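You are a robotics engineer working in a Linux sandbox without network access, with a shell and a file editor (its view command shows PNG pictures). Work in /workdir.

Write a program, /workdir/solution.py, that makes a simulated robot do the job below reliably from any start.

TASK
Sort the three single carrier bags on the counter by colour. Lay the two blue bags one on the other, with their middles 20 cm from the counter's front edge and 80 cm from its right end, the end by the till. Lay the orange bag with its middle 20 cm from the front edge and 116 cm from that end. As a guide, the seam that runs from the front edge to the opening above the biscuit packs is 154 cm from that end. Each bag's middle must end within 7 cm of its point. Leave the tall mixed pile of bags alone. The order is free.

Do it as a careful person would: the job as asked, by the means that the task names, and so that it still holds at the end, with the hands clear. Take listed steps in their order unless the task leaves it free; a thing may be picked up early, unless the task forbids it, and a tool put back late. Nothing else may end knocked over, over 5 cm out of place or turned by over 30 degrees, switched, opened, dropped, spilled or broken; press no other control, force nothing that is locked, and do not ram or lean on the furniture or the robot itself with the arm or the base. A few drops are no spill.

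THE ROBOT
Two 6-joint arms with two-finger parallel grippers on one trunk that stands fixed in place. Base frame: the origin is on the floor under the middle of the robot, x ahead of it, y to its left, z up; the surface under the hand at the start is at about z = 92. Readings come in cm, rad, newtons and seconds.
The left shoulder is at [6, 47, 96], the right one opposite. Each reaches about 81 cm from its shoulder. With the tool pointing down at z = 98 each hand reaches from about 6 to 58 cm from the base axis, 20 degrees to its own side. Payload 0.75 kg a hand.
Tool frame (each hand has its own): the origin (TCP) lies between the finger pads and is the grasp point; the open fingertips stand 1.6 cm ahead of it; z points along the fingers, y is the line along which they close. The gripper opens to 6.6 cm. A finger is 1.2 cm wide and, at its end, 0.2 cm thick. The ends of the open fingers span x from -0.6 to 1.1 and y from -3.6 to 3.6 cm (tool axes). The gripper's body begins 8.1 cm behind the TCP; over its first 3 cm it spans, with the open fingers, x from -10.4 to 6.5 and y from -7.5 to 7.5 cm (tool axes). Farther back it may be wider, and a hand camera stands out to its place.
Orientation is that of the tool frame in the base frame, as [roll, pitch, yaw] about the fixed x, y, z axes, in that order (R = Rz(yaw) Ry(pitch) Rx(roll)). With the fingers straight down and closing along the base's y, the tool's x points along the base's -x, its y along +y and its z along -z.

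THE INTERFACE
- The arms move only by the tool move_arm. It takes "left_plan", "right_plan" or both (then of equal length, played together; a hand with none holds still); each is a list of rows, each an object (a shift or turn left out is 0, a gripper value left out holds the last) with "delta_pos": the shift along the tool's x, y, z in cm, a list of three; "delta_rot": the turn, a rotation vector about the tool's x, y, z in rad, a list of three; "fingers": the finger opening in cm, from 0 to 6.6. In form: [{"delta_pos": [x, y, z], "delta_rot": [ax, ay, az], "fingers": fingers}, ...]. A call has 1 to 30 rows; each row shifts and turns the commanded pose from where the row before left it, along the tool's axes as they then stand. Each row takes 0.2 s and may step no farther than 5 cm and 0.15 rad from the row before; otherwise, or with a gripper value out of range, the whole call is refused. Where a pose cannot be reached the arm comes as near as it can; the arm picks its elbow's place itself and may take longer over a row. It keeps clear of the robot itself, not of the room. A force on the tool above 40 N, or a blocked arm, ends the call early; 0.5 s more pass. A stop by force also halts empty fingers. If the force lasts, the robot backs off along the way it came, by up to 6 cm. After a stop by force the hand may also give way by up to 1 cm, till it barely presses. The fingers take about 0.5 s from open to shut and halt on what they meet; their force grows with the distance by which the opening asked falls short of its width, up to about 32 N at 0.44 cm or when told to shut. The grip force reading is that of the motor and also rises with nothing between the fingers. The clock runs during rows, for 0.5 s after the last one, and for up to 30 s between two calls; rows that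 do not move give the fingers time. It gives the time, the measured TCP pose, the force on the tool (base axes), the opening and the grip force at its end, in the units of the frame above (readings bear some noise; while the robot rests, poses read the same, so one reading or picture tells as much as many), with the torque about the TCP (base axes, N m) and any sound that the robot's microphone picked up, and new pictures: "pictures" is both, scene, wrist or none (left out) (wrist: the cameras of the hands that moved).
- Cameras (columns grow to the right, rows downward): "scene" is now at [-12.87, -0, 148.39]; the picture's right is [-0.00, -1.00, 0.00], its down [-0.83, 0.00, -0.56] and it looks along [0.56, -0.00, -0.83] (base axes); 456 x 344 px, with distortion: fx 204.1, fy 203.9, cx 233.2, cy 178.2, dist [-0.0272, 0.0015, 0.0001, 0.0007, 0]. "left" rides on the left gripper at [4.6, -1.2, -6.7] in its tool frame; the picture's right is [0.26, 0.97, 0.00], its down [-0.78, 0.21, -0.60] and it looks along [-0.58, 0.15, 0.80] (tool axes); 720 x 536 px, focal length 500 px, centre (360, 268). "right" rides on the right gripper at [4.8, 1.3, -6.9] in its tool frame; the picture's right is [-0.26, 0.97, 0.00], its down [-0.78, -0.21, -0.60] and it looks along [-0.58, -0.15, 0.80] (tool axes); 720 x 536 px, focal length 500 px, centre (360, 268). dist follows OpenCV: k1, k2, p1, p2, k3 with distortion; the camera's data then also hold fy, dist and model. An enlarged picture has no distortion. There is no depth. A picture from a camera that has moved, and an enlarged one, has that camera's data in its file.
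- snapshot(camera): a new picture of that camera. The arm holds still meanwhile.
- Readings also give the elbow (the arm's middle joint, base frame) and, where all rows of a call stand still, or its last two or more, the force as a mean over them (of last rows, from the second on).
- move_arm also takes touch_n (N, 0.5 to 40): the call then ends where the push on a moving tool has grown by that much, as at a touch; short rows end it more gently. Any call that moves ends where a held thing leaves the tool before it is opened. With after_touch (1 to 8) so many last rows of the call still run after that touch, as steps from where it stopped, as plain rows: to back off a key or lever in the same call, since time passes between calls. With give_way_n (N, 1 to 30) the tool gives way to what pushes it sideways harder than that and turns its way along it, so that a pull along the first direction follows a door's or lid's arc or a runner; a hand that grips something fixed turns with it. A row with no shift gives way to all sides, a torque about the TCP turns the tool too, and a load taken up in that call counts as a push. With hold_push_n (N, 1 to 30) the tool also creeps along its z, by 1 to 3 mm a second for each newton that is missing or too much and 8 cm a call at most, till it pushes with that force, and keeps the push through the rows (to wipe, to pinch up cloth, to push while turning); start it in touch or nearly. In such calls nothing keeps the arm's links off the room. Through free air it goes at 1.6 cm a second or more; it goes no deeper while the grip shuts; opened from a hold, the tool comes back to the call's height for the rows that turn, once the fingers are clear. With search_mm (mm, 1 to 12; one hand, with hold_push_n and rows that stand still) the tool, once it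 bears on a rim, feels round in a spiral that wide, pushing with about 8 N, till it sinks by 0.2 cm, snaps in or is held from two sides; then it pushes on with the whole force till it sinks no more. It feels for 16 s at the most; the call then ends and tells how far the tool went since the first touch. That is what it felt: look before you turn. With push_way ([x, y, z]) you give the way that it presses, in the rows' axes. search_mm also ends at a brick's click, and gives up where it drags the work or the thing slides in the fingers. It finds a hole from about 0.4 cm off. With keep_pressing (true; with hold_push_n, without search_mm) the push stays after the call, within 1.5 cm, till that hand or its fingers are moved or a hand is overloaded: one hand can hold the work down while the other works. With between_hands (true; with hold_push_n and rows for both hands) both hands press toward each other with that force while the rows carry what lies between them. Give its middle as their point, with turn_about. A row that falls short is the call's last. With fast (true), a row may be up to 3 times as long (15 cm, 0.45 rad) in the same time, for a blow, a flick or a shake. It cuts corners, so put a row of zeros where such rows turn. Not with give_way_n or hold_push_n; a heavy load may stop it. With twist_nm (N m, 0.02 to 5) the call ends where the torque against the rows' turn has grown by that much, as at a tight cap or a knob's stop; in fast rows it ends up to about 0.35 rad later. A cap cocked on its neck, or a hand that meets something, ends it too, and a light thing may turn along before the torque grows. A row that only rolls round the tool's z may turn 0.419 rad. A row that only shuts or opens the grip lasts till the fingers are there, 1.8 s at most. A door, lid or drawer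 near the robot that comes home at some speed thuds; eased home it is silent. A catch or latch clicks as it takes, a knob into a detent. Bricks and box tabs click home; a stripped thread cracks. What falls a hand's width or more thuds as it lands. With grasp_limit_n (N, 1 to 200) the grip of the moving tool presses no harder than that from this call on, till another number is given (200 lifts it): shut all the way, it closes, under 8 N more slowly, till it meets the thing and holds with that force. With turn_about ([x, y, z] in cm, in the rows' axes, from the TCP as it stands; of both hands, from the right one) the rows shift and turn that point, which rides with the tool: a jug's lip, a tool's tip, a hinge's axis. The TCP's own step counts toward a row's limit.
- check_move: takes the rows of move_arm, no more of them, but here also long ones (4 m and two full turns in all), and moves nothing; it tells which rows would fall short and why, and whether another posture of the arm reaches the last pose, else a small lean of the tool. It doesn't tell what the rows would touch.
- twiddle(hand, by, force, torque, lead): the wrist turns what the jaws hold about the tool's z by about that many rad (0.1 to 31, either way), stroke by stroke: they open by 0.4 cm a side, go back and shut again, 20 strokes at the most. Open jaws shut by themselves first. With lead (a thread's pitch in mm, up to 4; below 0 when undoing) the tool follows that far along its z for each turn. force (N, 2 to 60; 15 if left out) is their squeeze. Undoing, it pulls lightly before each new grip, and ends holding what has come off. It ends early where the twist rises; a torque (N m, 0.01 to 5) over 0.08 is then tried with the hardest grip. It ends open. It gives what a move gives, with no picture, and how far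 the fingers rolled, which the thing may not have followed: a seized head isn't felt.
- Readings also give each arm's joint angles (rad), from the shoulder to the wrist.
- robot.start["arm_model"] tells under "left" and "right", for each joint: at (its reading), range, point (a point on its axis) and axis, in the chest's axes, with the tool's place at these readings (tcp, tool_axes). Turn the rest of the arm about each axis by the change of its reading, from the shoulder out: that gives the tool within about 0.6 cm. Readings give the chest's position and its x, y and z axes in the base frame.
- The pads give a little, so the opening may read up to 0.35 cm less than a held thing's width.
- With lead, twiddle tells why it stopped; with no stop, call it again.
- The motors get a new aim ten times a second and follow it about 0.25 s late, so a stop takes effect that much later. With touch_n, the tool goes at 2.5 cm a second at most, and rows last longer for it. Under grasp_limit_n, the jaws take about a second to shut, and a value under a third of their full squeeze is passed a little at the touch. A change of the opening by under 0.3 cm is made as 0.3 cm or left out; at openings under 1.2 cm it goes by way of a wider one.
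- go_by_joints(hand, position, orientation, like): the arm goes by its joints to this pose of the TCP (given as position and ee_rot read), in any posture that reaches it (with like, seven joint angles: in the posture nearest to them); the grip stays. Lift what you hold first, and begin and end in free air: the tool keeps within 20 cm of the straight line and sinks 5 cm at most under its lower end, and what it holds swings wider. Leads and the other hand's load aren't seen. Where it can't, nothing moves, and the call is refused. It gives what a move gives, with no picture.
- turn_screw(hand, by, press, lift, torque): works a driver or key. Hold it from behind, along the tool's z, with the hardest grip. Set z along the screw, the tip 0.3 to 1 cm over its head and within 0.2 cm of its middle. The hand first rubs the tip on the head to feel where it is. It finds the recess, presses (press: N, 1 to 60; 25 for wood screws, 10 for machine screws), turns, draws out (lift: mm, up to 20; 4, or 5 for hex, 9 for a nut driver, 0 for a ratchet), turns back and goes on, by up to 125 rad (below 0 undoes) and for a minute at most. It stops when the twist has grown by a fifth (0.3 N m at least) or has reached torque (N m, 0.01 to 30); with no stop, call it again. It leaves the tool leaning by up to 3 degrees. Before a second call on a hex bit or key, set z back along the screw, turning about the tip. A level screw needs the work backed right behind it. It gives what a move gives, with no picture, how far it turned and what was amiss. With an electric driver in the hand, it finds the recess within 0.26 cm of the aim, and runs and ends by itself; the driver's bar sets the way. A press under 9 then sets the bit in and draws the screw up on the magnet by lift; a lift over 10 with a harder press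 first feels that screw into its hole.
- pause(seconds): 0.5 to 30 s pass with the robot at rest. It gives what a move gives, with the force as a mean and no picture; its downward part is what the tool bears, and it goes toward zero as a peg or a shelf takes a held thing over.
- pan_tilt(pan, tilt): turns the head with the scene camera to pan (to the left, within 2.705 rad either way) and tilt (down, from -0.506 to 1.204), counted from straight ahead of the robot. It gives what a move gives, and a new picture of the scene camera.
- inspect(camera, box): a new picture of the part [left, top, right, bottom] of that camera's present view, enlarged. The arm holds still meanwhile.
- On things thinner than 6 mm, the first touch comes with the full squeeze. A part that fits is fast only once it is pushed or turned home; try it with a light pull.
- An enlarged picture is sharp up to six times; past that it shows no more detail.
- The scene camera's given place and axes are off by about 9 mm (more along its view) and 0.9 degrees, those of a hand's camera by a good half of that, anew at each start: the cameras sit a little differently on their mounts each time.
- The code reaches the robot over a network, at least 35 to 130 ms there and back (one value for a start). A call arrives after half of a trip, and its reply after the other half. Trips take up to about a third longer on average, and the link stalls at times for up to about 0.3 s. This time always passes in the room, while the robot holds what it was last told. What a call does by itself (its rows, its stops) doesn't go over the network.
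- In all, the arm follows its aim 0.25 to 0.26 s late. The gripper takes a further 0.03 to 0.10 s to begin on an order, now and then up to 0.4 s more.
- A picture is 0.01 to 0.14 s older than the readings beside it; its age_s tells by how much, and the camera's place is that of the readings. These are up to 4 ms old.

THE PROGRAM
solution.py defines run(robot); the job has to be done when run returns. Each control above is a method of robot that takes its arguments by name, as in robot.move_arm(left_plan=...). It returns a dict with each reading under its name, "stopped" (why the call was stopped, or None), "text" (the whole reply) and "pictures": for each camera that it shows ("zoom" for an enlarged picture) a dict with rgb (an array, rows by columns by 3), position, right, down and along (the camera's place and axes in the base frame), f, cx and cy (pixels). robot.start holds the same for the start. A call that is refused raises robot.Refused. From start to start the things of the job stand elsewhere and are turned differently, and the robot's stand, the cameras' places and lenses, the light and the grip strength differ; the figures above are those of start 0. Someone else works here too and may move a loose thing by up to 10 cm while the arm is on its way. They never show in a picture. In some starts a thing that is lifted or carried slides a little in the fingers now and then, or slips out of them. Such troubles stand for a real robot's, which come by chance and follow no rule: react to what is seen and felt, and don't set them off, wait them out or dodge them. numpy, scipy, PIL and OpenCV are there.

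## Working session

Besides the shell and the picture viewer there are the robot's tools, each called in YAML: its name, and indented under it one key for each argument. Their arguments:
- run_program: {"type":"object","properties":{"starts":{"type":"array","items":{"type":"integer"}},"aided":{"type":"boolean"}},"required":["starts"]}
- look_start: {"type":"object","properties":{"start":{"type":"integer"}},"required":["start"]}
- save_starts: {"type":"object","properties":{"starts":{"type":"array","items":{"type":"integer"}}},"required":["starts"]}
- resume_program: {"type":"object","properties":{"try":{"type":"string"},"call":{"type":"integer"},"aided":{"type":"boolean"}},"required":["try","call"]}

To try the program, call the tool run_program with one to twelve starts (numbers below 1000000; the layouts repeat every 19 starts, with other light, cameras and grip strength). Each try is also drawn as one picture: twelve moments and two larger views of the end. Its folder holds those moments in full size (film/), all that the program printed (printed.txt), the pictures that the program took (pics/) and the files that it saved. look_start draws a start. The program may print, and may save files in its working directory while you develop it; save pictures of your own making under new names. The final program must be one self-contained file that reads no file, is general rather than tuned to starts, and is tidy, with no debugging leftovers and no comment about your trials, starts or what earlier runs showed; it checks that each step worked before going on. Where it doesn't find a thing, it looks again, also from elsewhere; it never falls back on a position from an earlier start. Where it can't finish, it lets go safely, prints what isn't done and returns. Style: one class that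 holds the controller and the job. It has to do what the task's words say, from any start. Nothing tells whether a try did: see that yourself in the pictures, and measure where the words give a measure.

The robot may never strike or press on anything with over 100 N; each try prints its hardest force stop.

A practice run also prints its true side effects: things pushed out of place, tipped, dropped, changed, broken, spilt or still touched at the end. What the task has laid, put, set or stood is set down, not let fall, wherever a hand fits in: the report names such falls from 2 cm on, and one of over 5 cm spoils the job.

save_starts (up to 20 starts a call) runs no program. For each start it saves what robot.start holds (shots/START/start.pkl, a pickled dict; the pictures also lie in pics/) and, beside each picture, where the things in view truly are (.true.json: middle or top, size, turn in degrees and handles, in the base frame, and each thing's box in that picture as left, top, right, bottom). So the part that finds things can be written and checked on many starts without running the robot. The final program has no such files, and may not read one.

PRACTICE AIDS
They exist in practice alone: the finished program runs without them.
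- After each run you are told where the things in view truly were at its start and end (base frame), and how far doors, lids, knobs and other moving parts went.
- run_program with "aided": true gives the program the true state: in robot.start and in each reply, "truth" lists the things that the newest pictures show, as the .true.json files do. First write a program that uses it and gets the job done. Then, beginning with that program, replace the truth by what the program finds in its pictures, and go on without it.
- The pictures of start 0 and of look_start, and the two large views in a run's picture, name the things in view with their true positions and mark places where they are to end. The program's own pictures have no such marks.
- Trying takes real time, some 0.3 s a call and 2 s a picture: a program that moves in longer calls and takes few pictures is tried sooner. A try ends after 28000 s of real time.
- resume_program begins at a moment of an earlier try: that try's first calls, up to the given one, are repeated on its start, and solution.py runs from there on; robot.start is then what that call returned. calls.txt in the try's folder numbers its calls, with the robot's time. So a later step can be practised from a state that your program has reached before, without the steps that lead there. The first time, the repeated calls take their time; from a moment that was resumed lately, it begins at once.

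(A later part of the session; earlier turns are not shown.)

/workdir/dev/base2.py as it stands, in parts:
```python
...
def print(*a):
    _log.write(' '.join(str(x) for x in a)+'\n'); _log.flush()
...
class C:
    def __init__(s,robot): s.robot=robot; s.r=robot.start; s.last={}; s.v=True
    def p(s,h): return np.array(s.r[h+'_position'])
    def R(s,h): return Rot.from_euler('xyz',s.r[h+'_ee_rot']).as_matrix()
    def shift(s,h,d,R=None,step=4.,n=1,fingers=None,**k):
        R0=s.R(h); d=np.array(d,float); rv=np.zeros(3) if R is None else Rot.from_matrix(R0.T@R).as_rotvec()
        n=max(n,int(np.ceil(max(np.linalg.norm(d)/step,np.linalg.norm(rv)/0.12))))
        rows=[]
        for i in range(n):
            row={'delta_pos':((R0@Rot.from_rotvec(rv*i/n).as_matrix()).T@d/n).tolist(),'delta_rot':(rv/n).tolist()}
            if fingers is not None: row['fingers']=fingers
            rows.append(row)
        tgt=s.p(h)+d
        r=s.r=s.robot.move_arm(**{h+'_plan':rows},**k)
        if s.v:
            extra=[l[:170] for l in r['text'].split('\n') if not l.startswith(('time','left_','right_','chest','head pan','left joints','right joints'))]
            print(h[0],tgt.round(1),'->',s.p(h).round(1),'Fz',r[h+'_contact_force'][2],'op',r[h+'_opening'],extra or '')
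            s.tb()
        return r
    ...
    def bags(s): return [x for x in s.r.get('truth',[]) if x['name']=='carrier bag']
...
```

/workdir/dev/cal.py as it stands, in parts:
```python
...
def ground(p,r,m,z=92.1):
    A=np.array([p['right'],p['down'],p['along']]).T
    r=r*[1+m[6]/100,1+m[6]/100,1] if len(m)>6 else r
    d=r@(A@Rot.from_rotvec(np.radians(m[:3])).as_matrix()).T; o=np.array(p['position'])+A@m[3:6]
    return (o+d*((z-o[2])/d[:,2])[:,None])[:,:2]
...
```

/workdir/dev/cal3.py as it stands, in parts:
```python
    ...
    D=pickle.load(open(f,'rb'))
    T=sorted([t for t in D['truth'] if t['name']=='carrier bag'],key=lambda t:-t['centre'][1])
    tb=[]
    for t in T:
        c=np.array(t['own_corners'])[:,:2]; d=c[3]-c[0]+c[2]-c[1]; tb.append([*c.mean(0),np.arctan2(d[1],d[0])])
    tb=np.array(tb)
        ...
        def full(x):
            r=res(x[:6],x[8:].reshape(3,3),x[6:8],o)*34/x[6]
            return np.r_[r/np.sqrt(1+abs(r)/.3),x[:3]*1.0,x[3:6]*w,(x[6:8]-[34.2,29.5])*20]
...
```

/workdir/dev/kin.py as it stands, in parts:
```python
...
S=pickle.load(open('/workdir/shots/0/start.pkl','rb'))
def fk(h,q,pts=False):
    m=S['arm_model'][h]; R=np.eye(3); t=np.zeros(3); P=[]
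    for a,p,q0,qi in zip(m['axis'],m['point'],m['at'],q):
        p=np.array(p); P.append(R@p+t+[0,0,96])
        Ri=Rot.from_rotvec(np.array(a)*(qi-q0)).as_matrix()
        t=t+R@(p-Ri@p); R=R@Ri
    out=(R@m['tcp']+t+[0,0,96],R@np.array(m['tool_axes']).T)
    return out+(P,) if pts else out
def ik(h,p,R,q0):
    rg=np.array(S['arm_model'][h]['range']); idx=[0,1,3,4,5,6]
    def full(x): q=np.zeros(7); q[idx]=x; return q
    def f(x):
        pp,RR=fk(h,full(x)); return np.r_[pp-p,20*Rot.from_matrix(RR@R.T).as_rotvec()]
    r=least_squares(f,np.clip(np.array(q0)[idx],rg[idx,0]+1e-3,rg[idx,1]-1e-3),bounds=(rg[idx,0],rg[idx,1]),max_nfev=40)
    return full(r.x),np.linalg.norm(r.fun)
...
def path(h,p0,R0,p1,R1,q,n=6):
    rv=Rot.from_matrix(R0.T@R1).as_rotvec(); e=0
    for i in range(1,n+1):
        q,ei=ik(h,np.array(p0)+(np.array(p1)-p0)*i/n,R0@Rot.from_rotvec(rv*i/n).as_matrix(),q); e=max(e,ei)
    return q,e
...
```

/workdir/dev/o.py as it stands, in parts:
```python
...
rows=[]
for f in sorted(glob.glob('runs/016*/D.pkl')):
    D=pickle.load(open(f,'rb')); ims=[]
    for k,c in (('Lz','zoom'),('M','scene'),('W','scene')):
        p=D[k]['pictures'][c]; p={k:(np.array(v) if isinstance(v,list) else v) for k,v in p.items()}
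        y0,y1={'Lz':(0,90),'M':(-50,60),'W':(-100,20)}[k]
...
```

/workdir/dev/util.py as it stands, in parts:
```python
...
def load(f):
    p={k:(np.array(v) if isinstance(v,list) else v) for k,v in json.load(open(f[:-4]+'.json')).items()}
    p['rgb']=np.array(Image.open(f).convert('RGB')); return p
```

View /workdir/m.png

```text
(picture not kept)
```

```bash
cd /workdir; cat dev/kin.py; cat runs/014_start0/log.txt | cut -c1-200 | tail -40
```

```text
import numpy as np, pickle
from scipy.spatial.transform import Rotation as Rot
from scipy.optimize import least_squares
S=pickle.load(open('/workdir/shots/0/start.pkl','rb'))
def fk(h,q,pts=False):
    m=S['arm_model'][h]; R=np.eye(3); t=np.zeros(3); P=[]
    for a,p,q0,qi in zip(m['axis'],m['point'],m['at'],q):
        p=np.array(p); P.append(R@p+t+[0,0,96])
        Ri=Rot.from_rotvec(np.array(a)*(qi-q0)).as_matrix()
        t=t+R@(p-Ri@p); R=R@Ri
    out=(R@m['tcp']+t+[0,0,96],R@np.array(m['tool_axes']).T)
    return out+(P,) if pts else out
def ik(h,p,R,q0):
    rg=np.array(S['arm_model'][h]['range']); idx=[0,1,3,4,5,6]
    def full(x): q=np.zeros(7); q[idx]=x; return q
    def f(x):
        pp,RR=fk(h,full(x)); return np.r_[pp-p,20*Rot.from_matrix(RR@R.T).as_rotvec()]
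    r=least_squares(f,np.clip(np.array(q0)[idx],rg[idx,0]+1e-3,rg[idx,1]-1e-3),bounds=(rg[idx,0],rg[idx,1]),max_nfev=40)
    return full(r.x),np.linalg.norm(r.fun)
def down(yaw=0.0, lean=0.0):
    return Rot.from_euler('z',yaw).as_matrix()@Rot.from_euler('y',-lean).as_matrix()@np.diag([-1.,1,-1])
def tilted(psi,th,sg):
    return Rot.from_euler('z',psi).as_matrix()@Rot.from_euler('y',-th).as_matrix()@down(sg*np.pi/2)
def path(h,p0,R0,p1,R1,q,n=6):
    rv=Rot.from_matrix(R0.T@R1).as_rotvec(); e=0
    for i in range(1,n+1):
        q,ei=ik(h,np.array(p0)+(np.array(p1)-p0)*i/n,R0@Rot.from_rotvec(rv*i/n).as_matrix(),q); e=max(e,ei)
    return q,e
if __name__=='__main__':
    h='right'; p0,R0=fk(h,S['arm_model'][h]['at'])
    for y in (-56,-64,-72,-80):
        q1,e=path(h,p0,R0,[19,y,93],down(np.pi/2),S['arm_model'][h]['at'])
        print('y',y,'vertical',q1.round(2),round(e,1))
        for psi in (0,30,60):
            for th in (45,):
                q,e=path(h,np.array([19,y,93.]),down(np.pi/2),[19,y,93],tilted(np.radians(psi),np.radians(th),1),q1)
                P=fk(h,q,True)[2]
                print('   psi',psi,'th',th,q.round(2),'err',round(e,1),'elbow',P[3].round(0),'wrist',P[5].round(0))
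      bag [58.0, 6.0, 92.1] yaw 0 c0 [39.4 20.7 92.1] z [92.1 92.1 92.1 92.1] 1.0 top 92.1
      bag [45.2, -29.8, 92.1] yaw 9 c0 [ 24.5 -18.2  92.1] z [92.1 92.1 92.1 92.1] 1.0 top 92.1
      bag [36.3, -43.7, 92.2] yaw -30 c0 [ 27.6 -21.6  92.3] z [92.3 91.5 92.1 92.3] 1.0 top 92.3
r [ 41.2 -57.5  93.7] -> [ 40.9 -57.6  93.7] Fz 12.1 op 0.0 
      bag [39.2, -45.3, 92.2] yaw 8 c0 [ 18.8 -33.3  91.7] z [91.7 92.1 92.1 92.3] 1.0 top 92.3
r [ 41.3 -54.6  93.7] -> [ 41.7 -55.1  93.7] Fz 14.1 op 0.0 
      bag [39.4, -43.1, 92.2] yaw 10 c0 [ 18.5 -32.1  91.7] z [91.7 92.1 92.1 92.3] 1.0 top 92.3
r [ 42.1 -52.1  93.7] -> [ 42.  -52.1  93.7] Fz 12.4 op 0.0 
      bag [45.2, -29.6, 92.1] yaw 9 c0 [ 24.5 -17.9  92.1] z [92.1 92.1 92.1 92.1] 1.0 top 92.1
      bag [39.7, -40.1, 92.2] yaw 11 c0 [ 18.7 -29.3  91.7] z [91.7 92.1 92.1 92.3] 1.0 top 92.3
r [ 42.4 -49.1  93.7] -> [ 42.3 -49.   93.7] Fz 9.9 op 0.0 
      bag [45.4, -28.5, 92.1] yaw 8 c0 [ 24.9 -16.5  92.1] z [92.1 92.1 92.1 92.1] 1.0 top 92.1
      bag [39.9, -37.1, 92.2] yaw 11 c0 [ 18.8 -26.3  91.8] z [91.8 92.1 92.1 92.3] 1.0 top 92.3
r [ 42.7 -46.   93.7] -> [ 42.5 -46.   93.7] Fz 9.5 op 0.0 
      bag [45.7, -26.6, 92.1] yaw 7 c0 [ 25.4 -14.2  92.1] z [92.1 92.1 92.1 92.1] 1.0 top 92.1
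      bag [40.1, -34.1, 92.2] yaw 11 c0 [ 19.1 -23.3  91.8] z [91.8 92.1 92.1 92.3] 1.0 top 92.3
r [ 42.9 -43.   93.7] -> [ 43.  -43.   93.7] Fz 13.1 op 0.0 
      bag [45.9, -25.2, 92.1] yaw 6 c0 [ 25.9 -12.5  92.1] z [92.1 92.1 92.1 92.1] 1.0 top 92.1
      bag [40.5, -31.3, 92.3] yaw 11 c0 [ 19.3 -20.6  91.8] z [91.8 92.1 92.2 92.3] 1.0 top 92.5
r [ 43.  -43.   99.7] -> [ 42.9 -42.7  97.3] Fz -11.4 op 0.0 
r [ 25. -55. 115.] -> [ 25.1 -55.  115.1] Fz -9.7 op 0.0 
```

```bash
cd /workdir; cat > dev/k3.py <<'E'
import sys; sys.path.insert(0,'dev')
from kin import *
np.set_printoptions(suppress=True,linewidth=150)
def pose(heading=0.,lean=0.,spin=0.):
    return Rot.from_euler('ZYZ',[heading,-lean,spin],degrees=True).as_matrix()@np.diag([-1.,1,-1])
h='right'; m=S['arm_model'][h]; print(np.array(m['range']).T); print(np.array(m['point']),m['tcp'])
p0,R0=fk(h,m['at'])
qp,e=path(h,p0,R0,[32,-50,128],pose(0,45,0),m['at']); print('park',qp.round(2),e)
for d in (15,18,22,26,30,50,54,56,58,62,66,70,74):
    out=[]
    for lean in (0,10,20,30,40):
        for z in (93.5,100):
            az=30; p=[6+d*np.cos(np.radians(az)),-47+d*np.sin(np.radians(az)),z]
            q,e=ik(h,np.array(p),pose(az,lean,0),[0.5,0.3,0,1.2,0,1.7,0]); out.append('%4.1f'%e)
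        out.append('|')
    print(d,*out)
for y in (-58,-62,-66,-72,-78,-84,-90):
  for x in (14,19,24):
    R=pose(0,45,-90)
    q,e=path(h,np.array([32,-50,128.]),pose(0,45,0),[x-4,y,102],R,qp)
    q,e2=path(h,np.array([x-4,y,102.]),R,[x,y,92.6],R,q,3)
    P=fk(h,q,True)[2]
    print(x,y,round(e,1),round(e2,1),q.round(2),'elbow',P[3].round(0),'wrist',P[5].round(0))
E
python3 dev/k3.py
```

```text
[[-3.05433 -1.81514  0.       0.03491 -3.05433 -1.8326  -3.05433]
 [ 3.05433  1.22173  0.       3.10669  3.05433  2.19911  3.05433]]
[[  6.   -47.    -4.8 ]
 [  6.   -47.     0.  ]
 [  6.   -47.     0.  ]
 [ 10.76 -45.    30.15]
 [ 29.03 -37.33  32.93]
 [ 38.16 -33.5   34.33]
 [ 38.06 -33.55  23.85]] [37.98, -33.59, 14.35]
park [-0.25 -0.59  0.    1.52  0.18  1.44 -0.2 ] 1.3727925023561434e-11
15  0.0  0.0 |  0.0  0.0 |  0.0  0.0 |  0.0  0.0 |  0.0  0.0 |
18  0.0  0.0 |  0.0  0.0 |  0.0  0.0 |  0.0  0.0 |  0.0  0.0 |
22  0.0  0.0 |  0.0  0.0 |  0.0  0.0 |  0.0  0.0 |  0.0  0.0 |
26  0.0  0.0 |  0.0  0.0 |  0.0  0.0 |  0.0  0.0 |  0.0  0.0 |
30  0.0  0.0 |  0.0  0.0 |  0.0  0.0 |  0.0  0.0 |  0.0  0.0 |
50  0.0  0.0 |  0.0  0.0 |  0.0  0.0 |  0.0  0.0 |  0.0  0.0 |
54  0.0  0.0 |  0.0  0.0 |  0.0  0.0 |  0.0  0.0 |  0.0  0.0 |
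56  0.0  0.2 |  0.0  0.0 |  0.0  0.0 |  0.0  0.0 |  0.0  0.0 |
58  0.0  1.6 |  0.0  0.0 |  0.0  0.0 |  0.0  0.0 |  0.0  0.0 |
62  2.7  4.3 |  0.3  1.8 |  0.0  0.0 |  0.0  0.0 |  0.0  0.0 |
66  5.5  6.9 |  3.0  4.5 |  0.6  2.0 |  0.0  0.0 |  0.0  0.0 |
70  8.2  9.6 |  5.8  7.1 |  3.3  4.7 |  0.9  2.2 |  0.0  0.0 |
74 11.0 12.3 |  8.5  9.8 |  6.1  7.4 |  3.7  5.0 |  1.4  2.6 |
14 -58 0.0 0.0 [-2.08 -0.59  0.    2.78  0.67  1.44 -0.77] elbow [ 12. -37. 124.] wrist [ -0. -58. 107.]
19 -58 0.0 0.0 [-1.67 -0.67  0.    2.82  0.84  1.24 -0.49] elbow [  7. -33. 123.] wrist [  5. -58. 107.]
24 -58 0.0 0.0 [-1.23 -0.64  0.    2.81  0.97  0.94 -0.26] elbow [  2. -35. 124.] wrist [ 10. -58. 107.]
14 -62 0.0 0.0 [-1.96 -0.43  0.    2.68  0.74  1.33 -0.74] elbow [  9. -41. 126.] wrist [ -0. -62. 107.]
19 -62 0.0 0.0 [-1.65 -0.47  0.    2.72  0.88  1.16 -0.55] elbow [  7. -39. 125.] wrist [  5. -62. 107.]
24 -62 0.0 0.0 [-1.32 -0.46  0.    2.7   1.    0.95 -0.39] elbow [  4. -39. 126.] wrist [ 10. -62. 107.]
14 -66 0.0 0.0 [-1.88 -0.28  0.    2.57  0.78  1.26 -0.72] elbow [  7. -45. 126.] wrist [ -0. -66. 107.]
19 -66 0.0 0.0 [-1.63 -0.31  0.    2.6   0.9   1.13 -0.58] elbow [  6. -43. 126.] wrist [  5. -66. 107.]
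24 -66 0.0 0.0 [-1.37 -0.3   0.    2.59  1.    0.96 -0.45] elbow [  5. -44. 126.] wrist [ 10. -66. 107.]
14 -72 0.0 0.0 [-1.81 -0.09  0.    2.38  0.82  1.23 -0.68] elbow [  5. -50. 126.] wrist [ -0. -72. 107.]
19 -72 0.0 0.0 [-1.62 -0.12  0.    2.4   0.91  1.11 -0.58] elbow [  6. -49. 126.] wrist [  5. -72. 107.]
24 -72 0.0 0.0 [-1.42 -0.11  0.    2.4   0.99  0.99 -0.48] elbow [  6. -50. 126.] wrist [ 10. -72. 107.]
14 -78 0.0 0.0 [-1.77  0.08  0.    2.17  0.83  1.23 -0.62] elbow [  4. -55. 125.] wrist [ -0. -78. 107.]
19 -78 0.0 0.0 [-1.61  0.06  0.    2.19  0.9   1.13 -0.54] elbow [  6. -55. 126.] wrist [  5. -78. 107.]
24 -78 0.0 0.0 [-1.45  0.07  0.    2.18  0.96  1.03 -0.45] elbow [  7. -55. 126.] wrist [ 10. -78. 107.]
14 -84 0.0 0.0 [-1.73  0.24  0.    1.94  0.82  1.26 -0.55] elbow [  4. -60. 124.] wrist [ -0. -84. 107.]
19 -84 0.0 0.0 [-1.6   0.22  0.    1.96  0.87  1.17 -0.48] elbow [  6. -59. 124.] wrist [  5. -84. 107.]
24 -84 0.0 0.0 [-1.47  0.23  0.    1.95  0.92  1.09 -0.4 ] elbow [  7. -60. 124.] wrist [ 10. -84. 107.]
14 -90 0.0 0.0 [-1.71  0.4   0.    1.68  0.81  1.31 -0.46] elbow [  4. -64. 121.] wrist [ -0. -90. 107.]
19 -90 0.0 0.0 [-1.6   0.39  0.    1.7   0.85  1.23 -0.4 ] elbow [  6. -64. 121.] wrist [  5. -90. 107.]
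24 -90 0.0 0.0 [-1.48  0.39  0.    1.69  0.88  1.16 -0.32] elbow [  8. -64. 121.] wrist [ 10. -90. 107.]
```

```bash
cd /workdir; cat > dev/core.py <<'E'
"""Sort three carrier bags on a counter by colour.

The head camera finds the bags, the counter's front edge and the seam. A bag is moved by sliding it
under a fingertip. To get one blue bag onto the other, it is slid a little over the front edge,
gripped there and drawn low across the other. After every move the robot looks again and chooses
its next move from what it sees.

Lengths are in cm and angles in rad. A bag's pose is [x, y, yaw] in the base frame, with yaw along
its long side.
"""
import cv2
import numpy as np
from scipy import ndimage
from scipy.optimize import least_squares
from scipy.signal import find_peaks
from scipy.spatial.transform import Rotation

COUNTER_Z = 92.0
BAG_SIZE = np.array([34.2, 29.5])
SEAM_FROM_END = 154.0
GOAL_FROM_EDGE = 20.0
GOAL_FROM_END = {"blue": 80.0, "orange": 116.0}
COLOUR = {"orange": "orange", "lower": "blue", "upper": "blue"}

SHOULDER = {"left": np.array([6.0, 47.0]), "right": np.array([6.0, -47.0])}
TIP_LENGTH = 1.6        # from the TCP to the fingertips
UPRIGHT_REACH = 52.0    # from the shoulder, with the tool pointing down
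LEANING_REACH = 69.0    # the same, with the tool leaning outward
PUSH = 5.0              # N, on a bag that is slid
OVERHANG = 6.5          # of a bag that is to be gripped
MAX_MOVES = 30

WORK_VIEW = (-0.5, 0.8)                                     # pan and tilt of the head
OTHER_VIEWS = [(-0.1, 1.0), (-0.85, 0.65), (0.1, 0.5)]
COUNTER_VIEWS = [[(0.6, 0.75), (-0.1, 1.0)], [(0.8, 0.8), (0.2, 0.9)], [(0.45, 0.85), (-0.3, 0.9)]]


class BagSorter:
    """The controller and the job."""

    def __init__(self, robot):
        self.robot = robot
        self.reading = robot.start
        self.mount = np.zeros(6)    # turn and shift of the head camera on its mount
        self.grid = self.plane(np.arange(0.0, 100.0), np.arange(-130.0, 60.0))
        self.masks = {}             # colour -> share of each grid cell that shows it
        self.bags = {}              # "orange", "lower", "upper" -> pose
        self.edge_x = None          # where the front edge crosses y = 0
        self.edge_yaw = None
        self.goals = {}
        self.squarings = 0

    # ------------------------------------------------------------------ geometry

    @staticmethod
    def plane(xs, ys):
        return np.stack(np.meshgrid(xs, ys, indexing="ij"), -1)

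    @staticmethod
    def turned(points, yaw):
        c, s = np.cos(yaw), np.sin(yaw)
        return np.asarray(points, float) @ np.array([[c, s], [-s, c]])

    @staticmethod
    def least_turn(yaw):
        """The smallest turn that does to a bag's outline what this one does."""
        return (yaw + np.pi / 2) % np.pi - np.pi / 2

    def depth(self, points, pose):
        """How far points lie inside the outline of a bag; negative outside."""
        gap = BAG_SIZE / 2 - np.abs(self.turned(points - pose[:2], -pose[2]))
        return np.minimum(gap[..., 0], gap[..., 1])

    def carried(self, points, start, end):
        """Where points of a bag go when it moves from one pose to another."""
        return end[:2] + self.turned(points - start[:2], end[2] - start[2])

    def overlap(self, a, b):
        both = (self.depth(self.grid, a) > 0) & (self.depth(self.grid, b) > 0)
        return both.sum() / BAG_SIZE.prod()

    def on_counter(self, inward, along):
        """The pose of a bag that lies square, given in the axes of the front edge."""
        return np.r_[[self.edge_x, 0] + self.turned([inward, along], self.edge_yaw), self.edge_yaw]

    def along_edge(self, point):
        return self.turned(point[:2] - [self.edge_x, 0], -self.edge_yaw)[1]

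    def near(self, pose, target, distance, angle=np.pi):
        return (np.linalg.norm(pose[:2] - target[:2]) <= distance
                and abs(self.least_turn(pose[2] - target[2])) <= angle)

    # ------------------------------------------------------------------ arms

    @staticmethod
    def tool(heading=0.0, lean=0.0, spin=0.0):
        """Tool axes: pointing down, leaning toward a heading, spun about the fingers."""
        return Rotation.from_euler("ZYZ", [heading, -lean, spin]) * Rotation.from_euler("y", np.pi)

    def position(self, hand):
        return np.array(self.reading[hand + "_position"])

    def orientation(self, hand):
        return Rotation.from_euler("xyz", self.reading[hand + "_ee_rot"])

    def shift(self, hand, by, axes=None, step=4.0, turn_step=0.12, rows=1, fingers=None, **options):
        """Move the tool in a straight line; tell whether the call ran to its end."""
        start = self.orientation(hand)
        turn = np.zeros(3) if axes is None else (start.inv() * axes).as_rotvec()
        rows = max(rows, int(np.ceil(max(np.linalg.norm(by) / step, np.linalg.norm(turn) / turn_step))))
        plan = []
        for i in range(rows):
            now = start * Rotation.from_rotvec(turn * i / rows)
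            plan.append({"delta_pos": (now.inv().apply(by) / rows).tolist(),
                         "delta_rot": (turn / rows).tolist()})
            if fingers is not None:
                plan[-1]["fingers"] = fingers
        for first in range(0, rows, 30):
            self.reading = self.robot.move_arm(**{hand + "_plan": plan[first:first + 30]}, **options)
            if self.reading["stopped"]:
                return False
        return True

    def reach(self, hand, target, axes=None, tolerance=2.0, **options):
        """Move the tool through free air to a pose; tell whether it got there."""
        for _ in range(2):
            if not self.shift(hand, target - self.position(hand), axes, **options):
                return False
            if np.linalg.norm(target - self.position(hand)) <= tolerance:
                return True
        return False

    def park(self, hand):
        """Lift the hand off the counter and take it out of the head camera's view."""
        for _ in range(3):
            rise = COUNTER_Z + 14 - self.position(hand)[2]
            if rise > 2:
                self.shift(hand, [0, 0, rise], step=2.5)
            if self.reach(hand, np.r_[SHOULDER[hand] + [26, 0], 128], self.tool(lean=0.8), tolerance=4):
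                return
        raise RuntimeError(f"the {hand} arm can't get clear of the counter")

    # ------------------------------------------------------------------ head camera

    def view(self, pan, tilt):
        return self.robot.pan_tilt(pan=pan, tilt=tilt)["pictures"]["scene"]

    def close_view(self, pan, tilt):
        height, width = self.view(pan, tilt)["rgb"].shape[:2]
        box = [width // 4, height // 4, 3 * width // 4, 3 * height // 4]
        return self.robot.inspect(camera="scene", box=box)["pictures"]["zoom"]

    @staticmethod
    def lens(picture):
        matrix = [[picture["f"], 0, picture["cx"]], [0, picture.get("fy", picture["f"]), picture["cy"]], [0, 0, 1]]
        return np.array(matrix, float), np.array(picture.get("dist", np.zeros(5)), float)

    @staticmethod
    def camera(picture, mount):
        """The camera's place and axes, corrected for how it sits on its mount."""
        axes = np.array([picture["right"], picture["down"], picture["along"]], float).T
        return picture["position"] + axes @ mount[3:], axes @ Rotation.from_rotvec(mount[:3]).as_matrix()

    def rectify(self, picture, points):
        """The picture's colours at these points of the counter's plane, and which are in view."""
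        place, axes = self.camera(picture, self.mount)
        matrix, (k1, k2, p1, p2, k3) = self.lens(picture)
        rays = (np.dstack([points, np.full(points.shape[:2], COUNTER_Z)]) - place) @ axes
        x, y = (rays[..., i] / np.maximum(rays[..., 2], 1.0) for i in (0, 1))
        r2 = x * x + y * y
        radial = 1 + r2 * (k1 + r2 * (k2 + r2 * k3))
        u = matrix[0, 0] * (x * radial + 2 * p1 * x * y + p2 * (r2 + 2 * x * x)) + matrix[0, 2]
        v = matrix[1, 1] * (y * radial + 2 * p2 * x * y + p1 * (r2 + 2 * y * y)) + matrix[1, 2]
        height, width = picture["rgb"].shape[:2]
        seen = (r2 < 4) & (u > 1) & (u < width - 2) & (v > 1) & (v < height - 2)
        u, v = (np.where(seen, a, 0).astype(np.float32) for a in (u, v))
        return cv2.remap(picture["rgb"].astype(np.float32), u, v, cv2.INTER_LINEAR), seen

    @staticmethod
    def shows(rgb, colour):
        red, blue = (ndimage.gaussian_filter(rgb[..., i], 1.5) for i in (0, 2))
        tint = (blue - red) / (blue + red + 20)
        return tint > 0.42 if colour == "blue" else tint < -0.3

    def colour_masks(self, pictures):
        """The share of each grid cell that shows each colour in any of these pictures."""
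        fine = np.repeat(np.repeat(self.grid, 3, 0), 3, 1)
        fine += np.tile(self.plane(*[np.array([-1, 0, 1]) / 3] * 2), self.grid.shape[:2] + (1,))
        masks = {colour: np.zeros(self.grid.shape[:2]) for colour in GOAL_FROM_END}
        for picture in pictures:
            rgb, seen = self.rectify(picture, fine)
            for colour, mask in masks.items():
                found = (self.shows(rgb, colour) & seen).astype(np.float32)
                np.maximum(mask, cv2.resize(found, mask.shape[::-1], interpolation=cv2.INTER_AREA), out=mask)
        return masks

    def fit(self, colour, expected):
        """Fit bag outlines to the patches of a colour. Gives the poses, or None if they don't match.

        Bags of one colour are told apart by the poses that they are expected in.
        """
        count = 2 if colour == "blue" else 1
        other = self.masks["orange" if colour == "blue" else "blue"]
        labels, _ = ndimage.label(self.masks[colour] > 0.5)
        sizes = np.bincount(labels.ravel())[1:]
        biggest = [i + 1 for i in np.argsort(-sizes)[:count] if sizes[i] > 0.3 * BAG_SIZE.prod()]
        if not biggest:
            return None
        patch = np.isin(labels, biggest)
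        region = ndimage.binary_dilation(patch, iterations=8) & (other < 0.1)
        points, shown = self.grid[region], self.masks[colour][region]

        def misfit(poses):
            depth = np.max([self.depth(points, pose) for pose in poses.reshape(-1, 3)], axis=0)
            return np.clip(0.5 + depth / 1.5, 0, 1) - shown

        cells = self.grid[patch]
        parts = np.array_split(cells[np.argsort(-cells[:, 1])], count)
        guesses = [np.array([np.r_[part.mean(0), yaw] for part in parts]) for yaw in (0, -0.7, 0.7, 1.5)]
        if expected is not None:
            random = np.random.default_rng(0)
            guesses = [expected] + guesses + list(expected + random.normal(size=(6, count, 3)) * [4, 4, 0.25])
        best, lowest = None, np.inf
        for guess in guesses:
            result = least_squares(misfit, guess.ravel(), x_scale=[1, 1, 0.07] * count, max_nfev=40, ftol=1e-4)
            poses = result.x.reshape(-1, 3)
            for order in (poses, poses[::-1]):
                if expected is None:
                    surprise = 0.1 * (order[-1, 1] - order[0, 1])
                else:
                    surprise = 0.3 * (np.linalg.norm((order - expected)[:, :2], axis=1).sum()
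                                      + 15 * np.abs(self.least_turn((order - expected)[:, 2])).sum())
                if result.cost + surprise < lowest:
                    best, lowest = order.copy(), result.cost + surprise
        covered = np.any([self.depth(self.grid, pose) > 0 for pose in best], axis=0) & (other < 0.5)
        best[:, 2] = self.least_turn(best[:, 2])
        return best if (covered & patch).sum() > 0.85 * (covered | patch).sum() else None

    def look(self):
        """Find the three bags, with more views where one doesn't show them."""
        pictures = []
        for view in [WORK_VIEW] + OTHER_VIEWS + [WORK_VIEW]:
            pictures.append(self.view(*view))
            self.masks = self.colour_masks(pictures)
            known = self.bags
            orange = self.fit("orange", np.array([known["orange"]]) if known else None)
            blue = self.fit("blue", np.array([known["lower"], known["upper"]]) if known else None)
            if orange is not None and blue is not None:
                self.bags = {"orange": orange[0], "lower": blue[0], "upper": blue[1]}
                if view != WORK_VIEW:
                    self.view(*WORK_VIEW)
                return
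        raise RuntimeError("the three bags can't be seen lying flat on the counter")

    def undisturbed(self, name):
        """Whether the newest picture shows no bag round this one where there was none before."""
        colour = COLOUR[name]
        before = np.any([self.depth(self.grid, pose) > -1.5 for pose in self.bags.values()], axis=0)
        before |= ndimage.binary_dilation(self.masks[colour] > 0.5)
        around = self.depth(self.grid, self.bags[name]) > -12
        now = self.colour_masks([self.reading["pictures"]["scene"]])[colour]
        return now[around & ~before].sum() < 15

    def calibrate(self, pictures):
        """Find how the head camera sits on its mount: all views must agree on the bags' outlines."""
        def grounded(picture, rays, mount):
            place, axes = self.camera(picture, mount)
            rays = rays @ axes.T
            return (place + rays * ((COUNTER_Z - place[2]) / rays[:, 2:]))[:, :2]

        outlines = []
        for picture in pictures:
            rgb = cv2.resize(picture["rgb"].astype(np.float32), None, fx=3, fy=3)
            for colour in GOAL_FROM_END:
                found = self.shows(rgb, colour)
                rows, columns = np.nonzero((found & ~ndimage.binary_erosion(found, border_value=1)))
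                if len(rows) < 100:
                    continue
                pixels = (np.c_[columns, rows][::7] + 0.5) / 3 - 0.5
                rays = cv2.undistortPoints(pixels[:, None], *self.lens(picture))[:, 0]
                rays = np.c_[rays, np.ones(len(rays))]
                points = grounded(picture, rays, self.mount)
                names = [name for name in self.bags if COLOUR[name] == colour]
                gaps = np.abs([self.depth(points, self.bags[name]) for name in names]).min(0)
                outlines.append((picture, rays[gaps < 4], [list(self.bags).index(name) for name in names]))

        def misfit(x):
            poses = x[6:].reshape(-1, 3)
            gaps = np.concatenate([
                np.max([self.depth(grounded(picture, rays, x[:6]), poses[i]) for i in indices], axis=0)
                for picture, rays, indices in outlines])
            return np.r_[gaps / np.sqrt(1 + (gaps / 0.6) ** 2), np.degrees(x[:3]), x[3:6]]

        start = np.r_[self.mount, np.ravel(list(self.bags.values()))]
        x = least_squares(misfit, start, x_scale=[0.01] * 3 + [1] * 3 + [1, 1, 0.05] * 3, max_nfev=60).x
        if np.abs(x[:3]).max() < 0.06 and np.abs(x[3:6]).max() < 4:
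            self.mount = x[:6]

    def find_front_edge(self, pictures):
        """The first long straight line across the way from the counter's top toward the robot."""
        xs, ys = np.arange(8, 45, 0.125), np.arange(-50, 80, 0.5)
        points = self.plane(xs, ys)
        bare = np.all([self.depth(points, pose) < -1.5 for pose in self.bags.values()], axis=0)
        total, count = np.zeros(bare.shape), np.zeros(bare.shape)
        for picture in pictures:
            rgb, seen = self.rectify(picture, points)
            usable = ndimage.minimum_filter(seen & bare, (9, 9))
            total += usable * np.abs(ndimage.gaussian_filter(np.log(rgb.mean(-1) + 20), (1.5, 3), order=(1, 0)))
            count += usable
        slope = np.ma.array(total / np.maximum(count, 1), mask=count == 0)
        profiles = {}
        for yaw in np.arange(-0.15, 0.15, 0.002):
            rows = np.arange(len(xs))[:, None] - np.round(ys * np.tan(yaw) / 0.125).astype(int)
            lines = slope[np.clip(rows, 0, len(xs) - 1), np.arange(len(ys))]
            profiles[yaw] = np.where(lines.count(1) > 80, np.ma.median(lines, axis=1).filled(np.nan), np.nan)
        yaw = max(profiles, key=lambda key: np.nansum(np.diff(profiles[key]) ** 2))
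        if np.isnan(profiles[yaw]).all():
            return False
        peaks, _ = find_peaks(np.nan_to_num(profiles[yaw]), height=3 * np.nanpercentile(profiles[yaw], 20))
        self.debug = xs, profiles[yaw]
        if len(peaks) == 0:
            return False
        self.edge_x, self.edge_yaw = xs[peaks[-1]], yaw
        return True

    def find_seam(self, picture):
        """How far along the front edge the seam lies: a thin line that leads to the opening's end."""
        inward, along = np.arange(2, 45, 0.25), np.arange(-10, 90, 0.125)
        points = [self.edge_x, 0] + self.turned(self.plane(inward, along), self.edge_yaw)
        rgb, seen = self.rectify(picture, points)
        seen &= np.all([self.depth(points, pose) < -1.5 for pose in self.bags.values()], axis=0)
        red, green, blue = (ndimage.gaussian_filter(rgb[..., i], (2, 3)) for i in range(3))
        packs = seen & (green > 1.35 * red + 5) & (green > 0.88 * blue)
        columns = np.nonzero(ndimage.binary_opening(packs.sum(0) > 8, np.ones(9)))[0]
        if len(columns) < 100:
            return None
        band = inward < 20
        grey = np.log(rgb[band].mean(-1) + 20)
        line = np.abs(ndimage.gaussian_filter(grey, (8, 1.2), order=(0, 2))).mean(0)
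        usable = ndimage.minimum_filter(seen[band].all(0), 17)
        close = usable & (np.abs(along - along[columns[0]]) < 3)
        self.debug2 = along[columns[0]], len(columns), close.any() and line[close].max() / np.median(line[usable])
        if not close.any() or line[close].max() < 2.5 * np.median(line[usable]):
            return None
        return along[close][line[close].argmax()]

    def survey(self):
        """Calibrate the head camera, find the bags and the counter, and work out the goals."""
        self.look()
        self.calibrate([self.view(*view) for view in OTHER_VIEWS + [(0.6, 0.75), WORK_VIEW]])
        self.look()
        for views in COUNTER_VIEWS:
            pictures = [self.close_view(*view) for view in views]
            seam = self.find_seam(pictures[0]) if self.find_front_edge(pictures) else None
            if seam is not None:
                for colour, from_end in GOAL_FROM_END.items():
                    self.goals[colour] = self.on_counter(GOAL_FROM_EDGE, seam - SEAM_FROM_END + from_end)
                return
        raise RuntimeError("the counter's front edge and seam can't be found")
E
cat > dev/t1.py <<'E'
import sys,glob,pickle,time; sys.path.insert(0,'dev')
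from core import *
import matplotlib; matplotlib.use('Agg'); import matplotlib.pyplot as plt
np.set_printoptions(suppress=True,precision=2)
class R: start={}
fs=sorted(glob.glob('runs/016*/D.pkl'))
fig,ax=plt.subplots(len(fs),1,figsize=(10,10))
for f,a in zip(fs,ax):
    D=pickle.load(open(f,'rb')); P=lambda k:D[k]['pictures']['zoom' if 'z' in k else 'scene']
    T=sorted([t for t in D['truth'] if t['name']=='carrier bag'],key=lambda t:-t['centre'][1])
    tb=[]
    for t in T:
        c=np.array(t['own_corners'])[:,:2]; d=c[3]-c[0]+c[2]-c[1]; tb.append([*c.mean(0),np.arctan2(d[1],d[0])])
    tb=np.array(tb)
    s=BagSorter(R); s.view=lambda *a:P('W')
    t0=time.time(); s.look(); t1=time.time()
    s.calibrate([P(k) for k in 'LMWR']); t2=time.time(); s.look(); t3=time.time()
    print(f,np.degrees(s.mount[:3]),s.mount[3:],((np.array(list(s.bags.values()))-tb)*[1,1,57.3]).round(1).tolist())
    ok=s.find_front_edge([P('Lz'),P('M')]); t4=time.time()
    seam=s.find_seam(P('Lz'))
    print('    edge',ok,s.edge_x-(tb[0,0]-56.4+23),np.degrees(s.edge_yaw),'seam',seam and seam-(tb[0,1]+39),s.debug2,np.diff([t0,t1,t2,t3,t4,time.time()]))
    xs,p=s.debug; a.plot(xs,p/np.nanpercentile(p,20)); a.axhline(3); a.axvline(tb[0,0]-56.4+23)
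plt.savefig('m.png')
E
python3 dev/t1.py
```

```text
Traceback (most recent call last):
  File "/workdir/dev/t1.py", line 3, in <module>
    import matplotlib; matplotlib.use('Agg'); import matplotlib.pyplot as plt
    ^^^^^^^^^^^^^^^^^
ModuleNotFoundError: No module named 'matplotlib'
```

```bash
cd /workdir; sed -i -e '/matplotlib/d' -e '/plt\./d' -e 's/for f,a in zip(fs,ax):/for f in fs:/' -e '/xs,p=s.debug/d' dev/t1.py; cat >> dev/t1.py <<'E'
    xs,p=s.debug; p=np.nan_to_num(p/np.nanpercentile(p,20)); k,_=find_peaks(p,height=1.4); print('    ',[(float(round(xs[i]-(tb[0,0]-56.4+23),1)),float(round(p[i],1))) for i in k[::-1][:6]])
E
python3 dev/t1.py
```

```text
runs/016_start1/D.pkl [0.4  0.8  0.28] [0.29 0.88 1.6 ] [[0.0, 0.4, 0.3], [0.1, 0.5, 0.1], [0.1, 0.5, 0.1]]Traceback (most recent call last):
  File "/workdir/dev/t1.py", line 19, in <module>
    print('    edge',ok,s.edge_x-(tb[0,0]-56.4+23),np.degrees(s.edge_yaw),'seam',seam and seam-(tb[0,1]+39),s.debug2,np.diff([t0,t1,t2,t3,t4,time.time()]))
                                                                                                            ^^^^^^^^
AttributeError: 'BagSorter' object has no attribute 'debug2'. Did you mean: 'debug'?
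```

```bash
cd /workdir; python3 - <<'E'
s=open('dev/core.py').read()
s=s.replace('''        red, green, blue = (ndimage.gaussian_filter(rgb[..., i], (2, 3)) for i in range(3))
        packs = seen & (green > 1.35 * red + 5) & (green > 0.88 * blue)
''','''        band = inward < 20
        if not seen[band].any():
            return None
        relative = (rgb + 10) / (np.median(rgb[band][seen[band]], axis=0) + 10)
        red, green, blue = (ndimage.gaussian_filter(relative[..., i], (2, 3)) for i in range(3))
        packs = seen & (green > 1.2 * red) & (green > blue)
''').replace('''            return None
        band = inward < 20
        grey''','''            return None
        grey''')
open('dev/core.py','w').write(s)
E
python3 dev/t1.py
```

```text
runs/016_start1/D.pkl [0.4  0.8  0.28] [0.29 0.88 1.6 ] [[0.0, 0.4, 0.3], [0.1, 0.5, 0.1], [0.1, 0.5, 0.1]]
    edge True 0.125 0.1145915590261727 seam -1.1000000000000014 (np.float64(39.25), 318, np.float32(33.459602)) [0.16 0.37 0.23 0.28 0.02]
     [(19.4, 1.5), (18.6, 1.4), (11.2, 1.5), (10.6, 1.4), (0.1, 25.5), (-0.4, 30.2)]
runs/016_start12/D.pkl [-0.39 -0.01 -0.46] [0.04 0.63 0.18] [[0.2, -0.7, -0.4], [-0.0, -0.7, -0.3], [-0.3, -0.7, -0.3]]
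    edge True -0.25 -0.22918311805232155 seam -1.6000000000000014 (np.float64(38.5), 320, np.float32(59.830414)) [0.14 0.34 0.23 0.28 0.02]
     [(5.8, 1.5), (-0.2, 68.3), (-2.1, 29.8), (-3.2, 11.4), (-4.5, 4.4), (-5.0, 3.7)]
runs/016_start15/D.pkl [ 0.16 -0.63  0.61] [0.04 0.17 0.79] [[-0.2, -0.1, 0.1], [-0.2, -0.1, -0.1], [-0.4, 0.0, -0.1]]
    edge True -0.125 -0.22918311805232155 seam -1.3500000000000014 (np.float64(44.0), 211, np.float32(104.5108)) [0.13 0.35 0.24 0.27 0.02]
     [(15.4, 1.5), (9.9, 1.4), (-0.1, 59.9), (-2.1, 40.1), (-3.0, 22.1), (-3.9, 20.3)]
runs/016_start17/D.pkl [0.72 0.42 0.58] [-0.21  0.13  0.03] [[-0.2, -0.1, 0.1], [-0.2, -0.0, -0.2], [-0.3, 0.0, 0.0]]
    edge True -0.125 7.951386703658792e-15 seam -1.2250000000000014 (np.float64(33.875), 321, np.float32(45.373978)) [0.14 0.34 0.25 0.27 0.02]
     [(21.4, 1.4), (19.1, 1.4), (15.0, 1.5), (-0.1, 16.1), (-0.5, 14.1), (-2.0, 43.4)]
runs/016_start5/D.pkl [-0.33  0.66  0.04] [ 0.95 -0.47  0.24] [[-0.1, -0.4, -0.4], [-0.3, -0.3, -0.2], [-0.5, -0.2, -0.3]]
    edge True -0.375 -0.45836623610465105 seam -1.4750000000000014 (np.float64(33.625), 360, np.float32(95.42133)) [0.14 0.35 0.25 0.29 0.02]
     [(21.1, 1.5), (19.8, 1.8), (19.1, 1.8), (18.1, 1.7), (14.2, 1.4), (13.1, 1.5)]
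runs/016_start7/D.pkl [0.46 0.53 0.03] [ 0.59  0.08 -0.22] [[-0.1, -0.6, -0.7], [-0.2, -0.7, -0.3], [-0.6, -0.5, -0.3]]
    edge True -0.375 -0.3437746770784863 seam -1.4500000000000028 (np.float64(43.625), 311, np.float32(81.520546)) [0.14 0.34 0.24 0.28 0.02]
     [(15.9, 1.4), (13.5, 1.5), (13.2, 1.4), (11.1, 1.6), (-0.4, 56.2), (-1.9, 63.6)]
```

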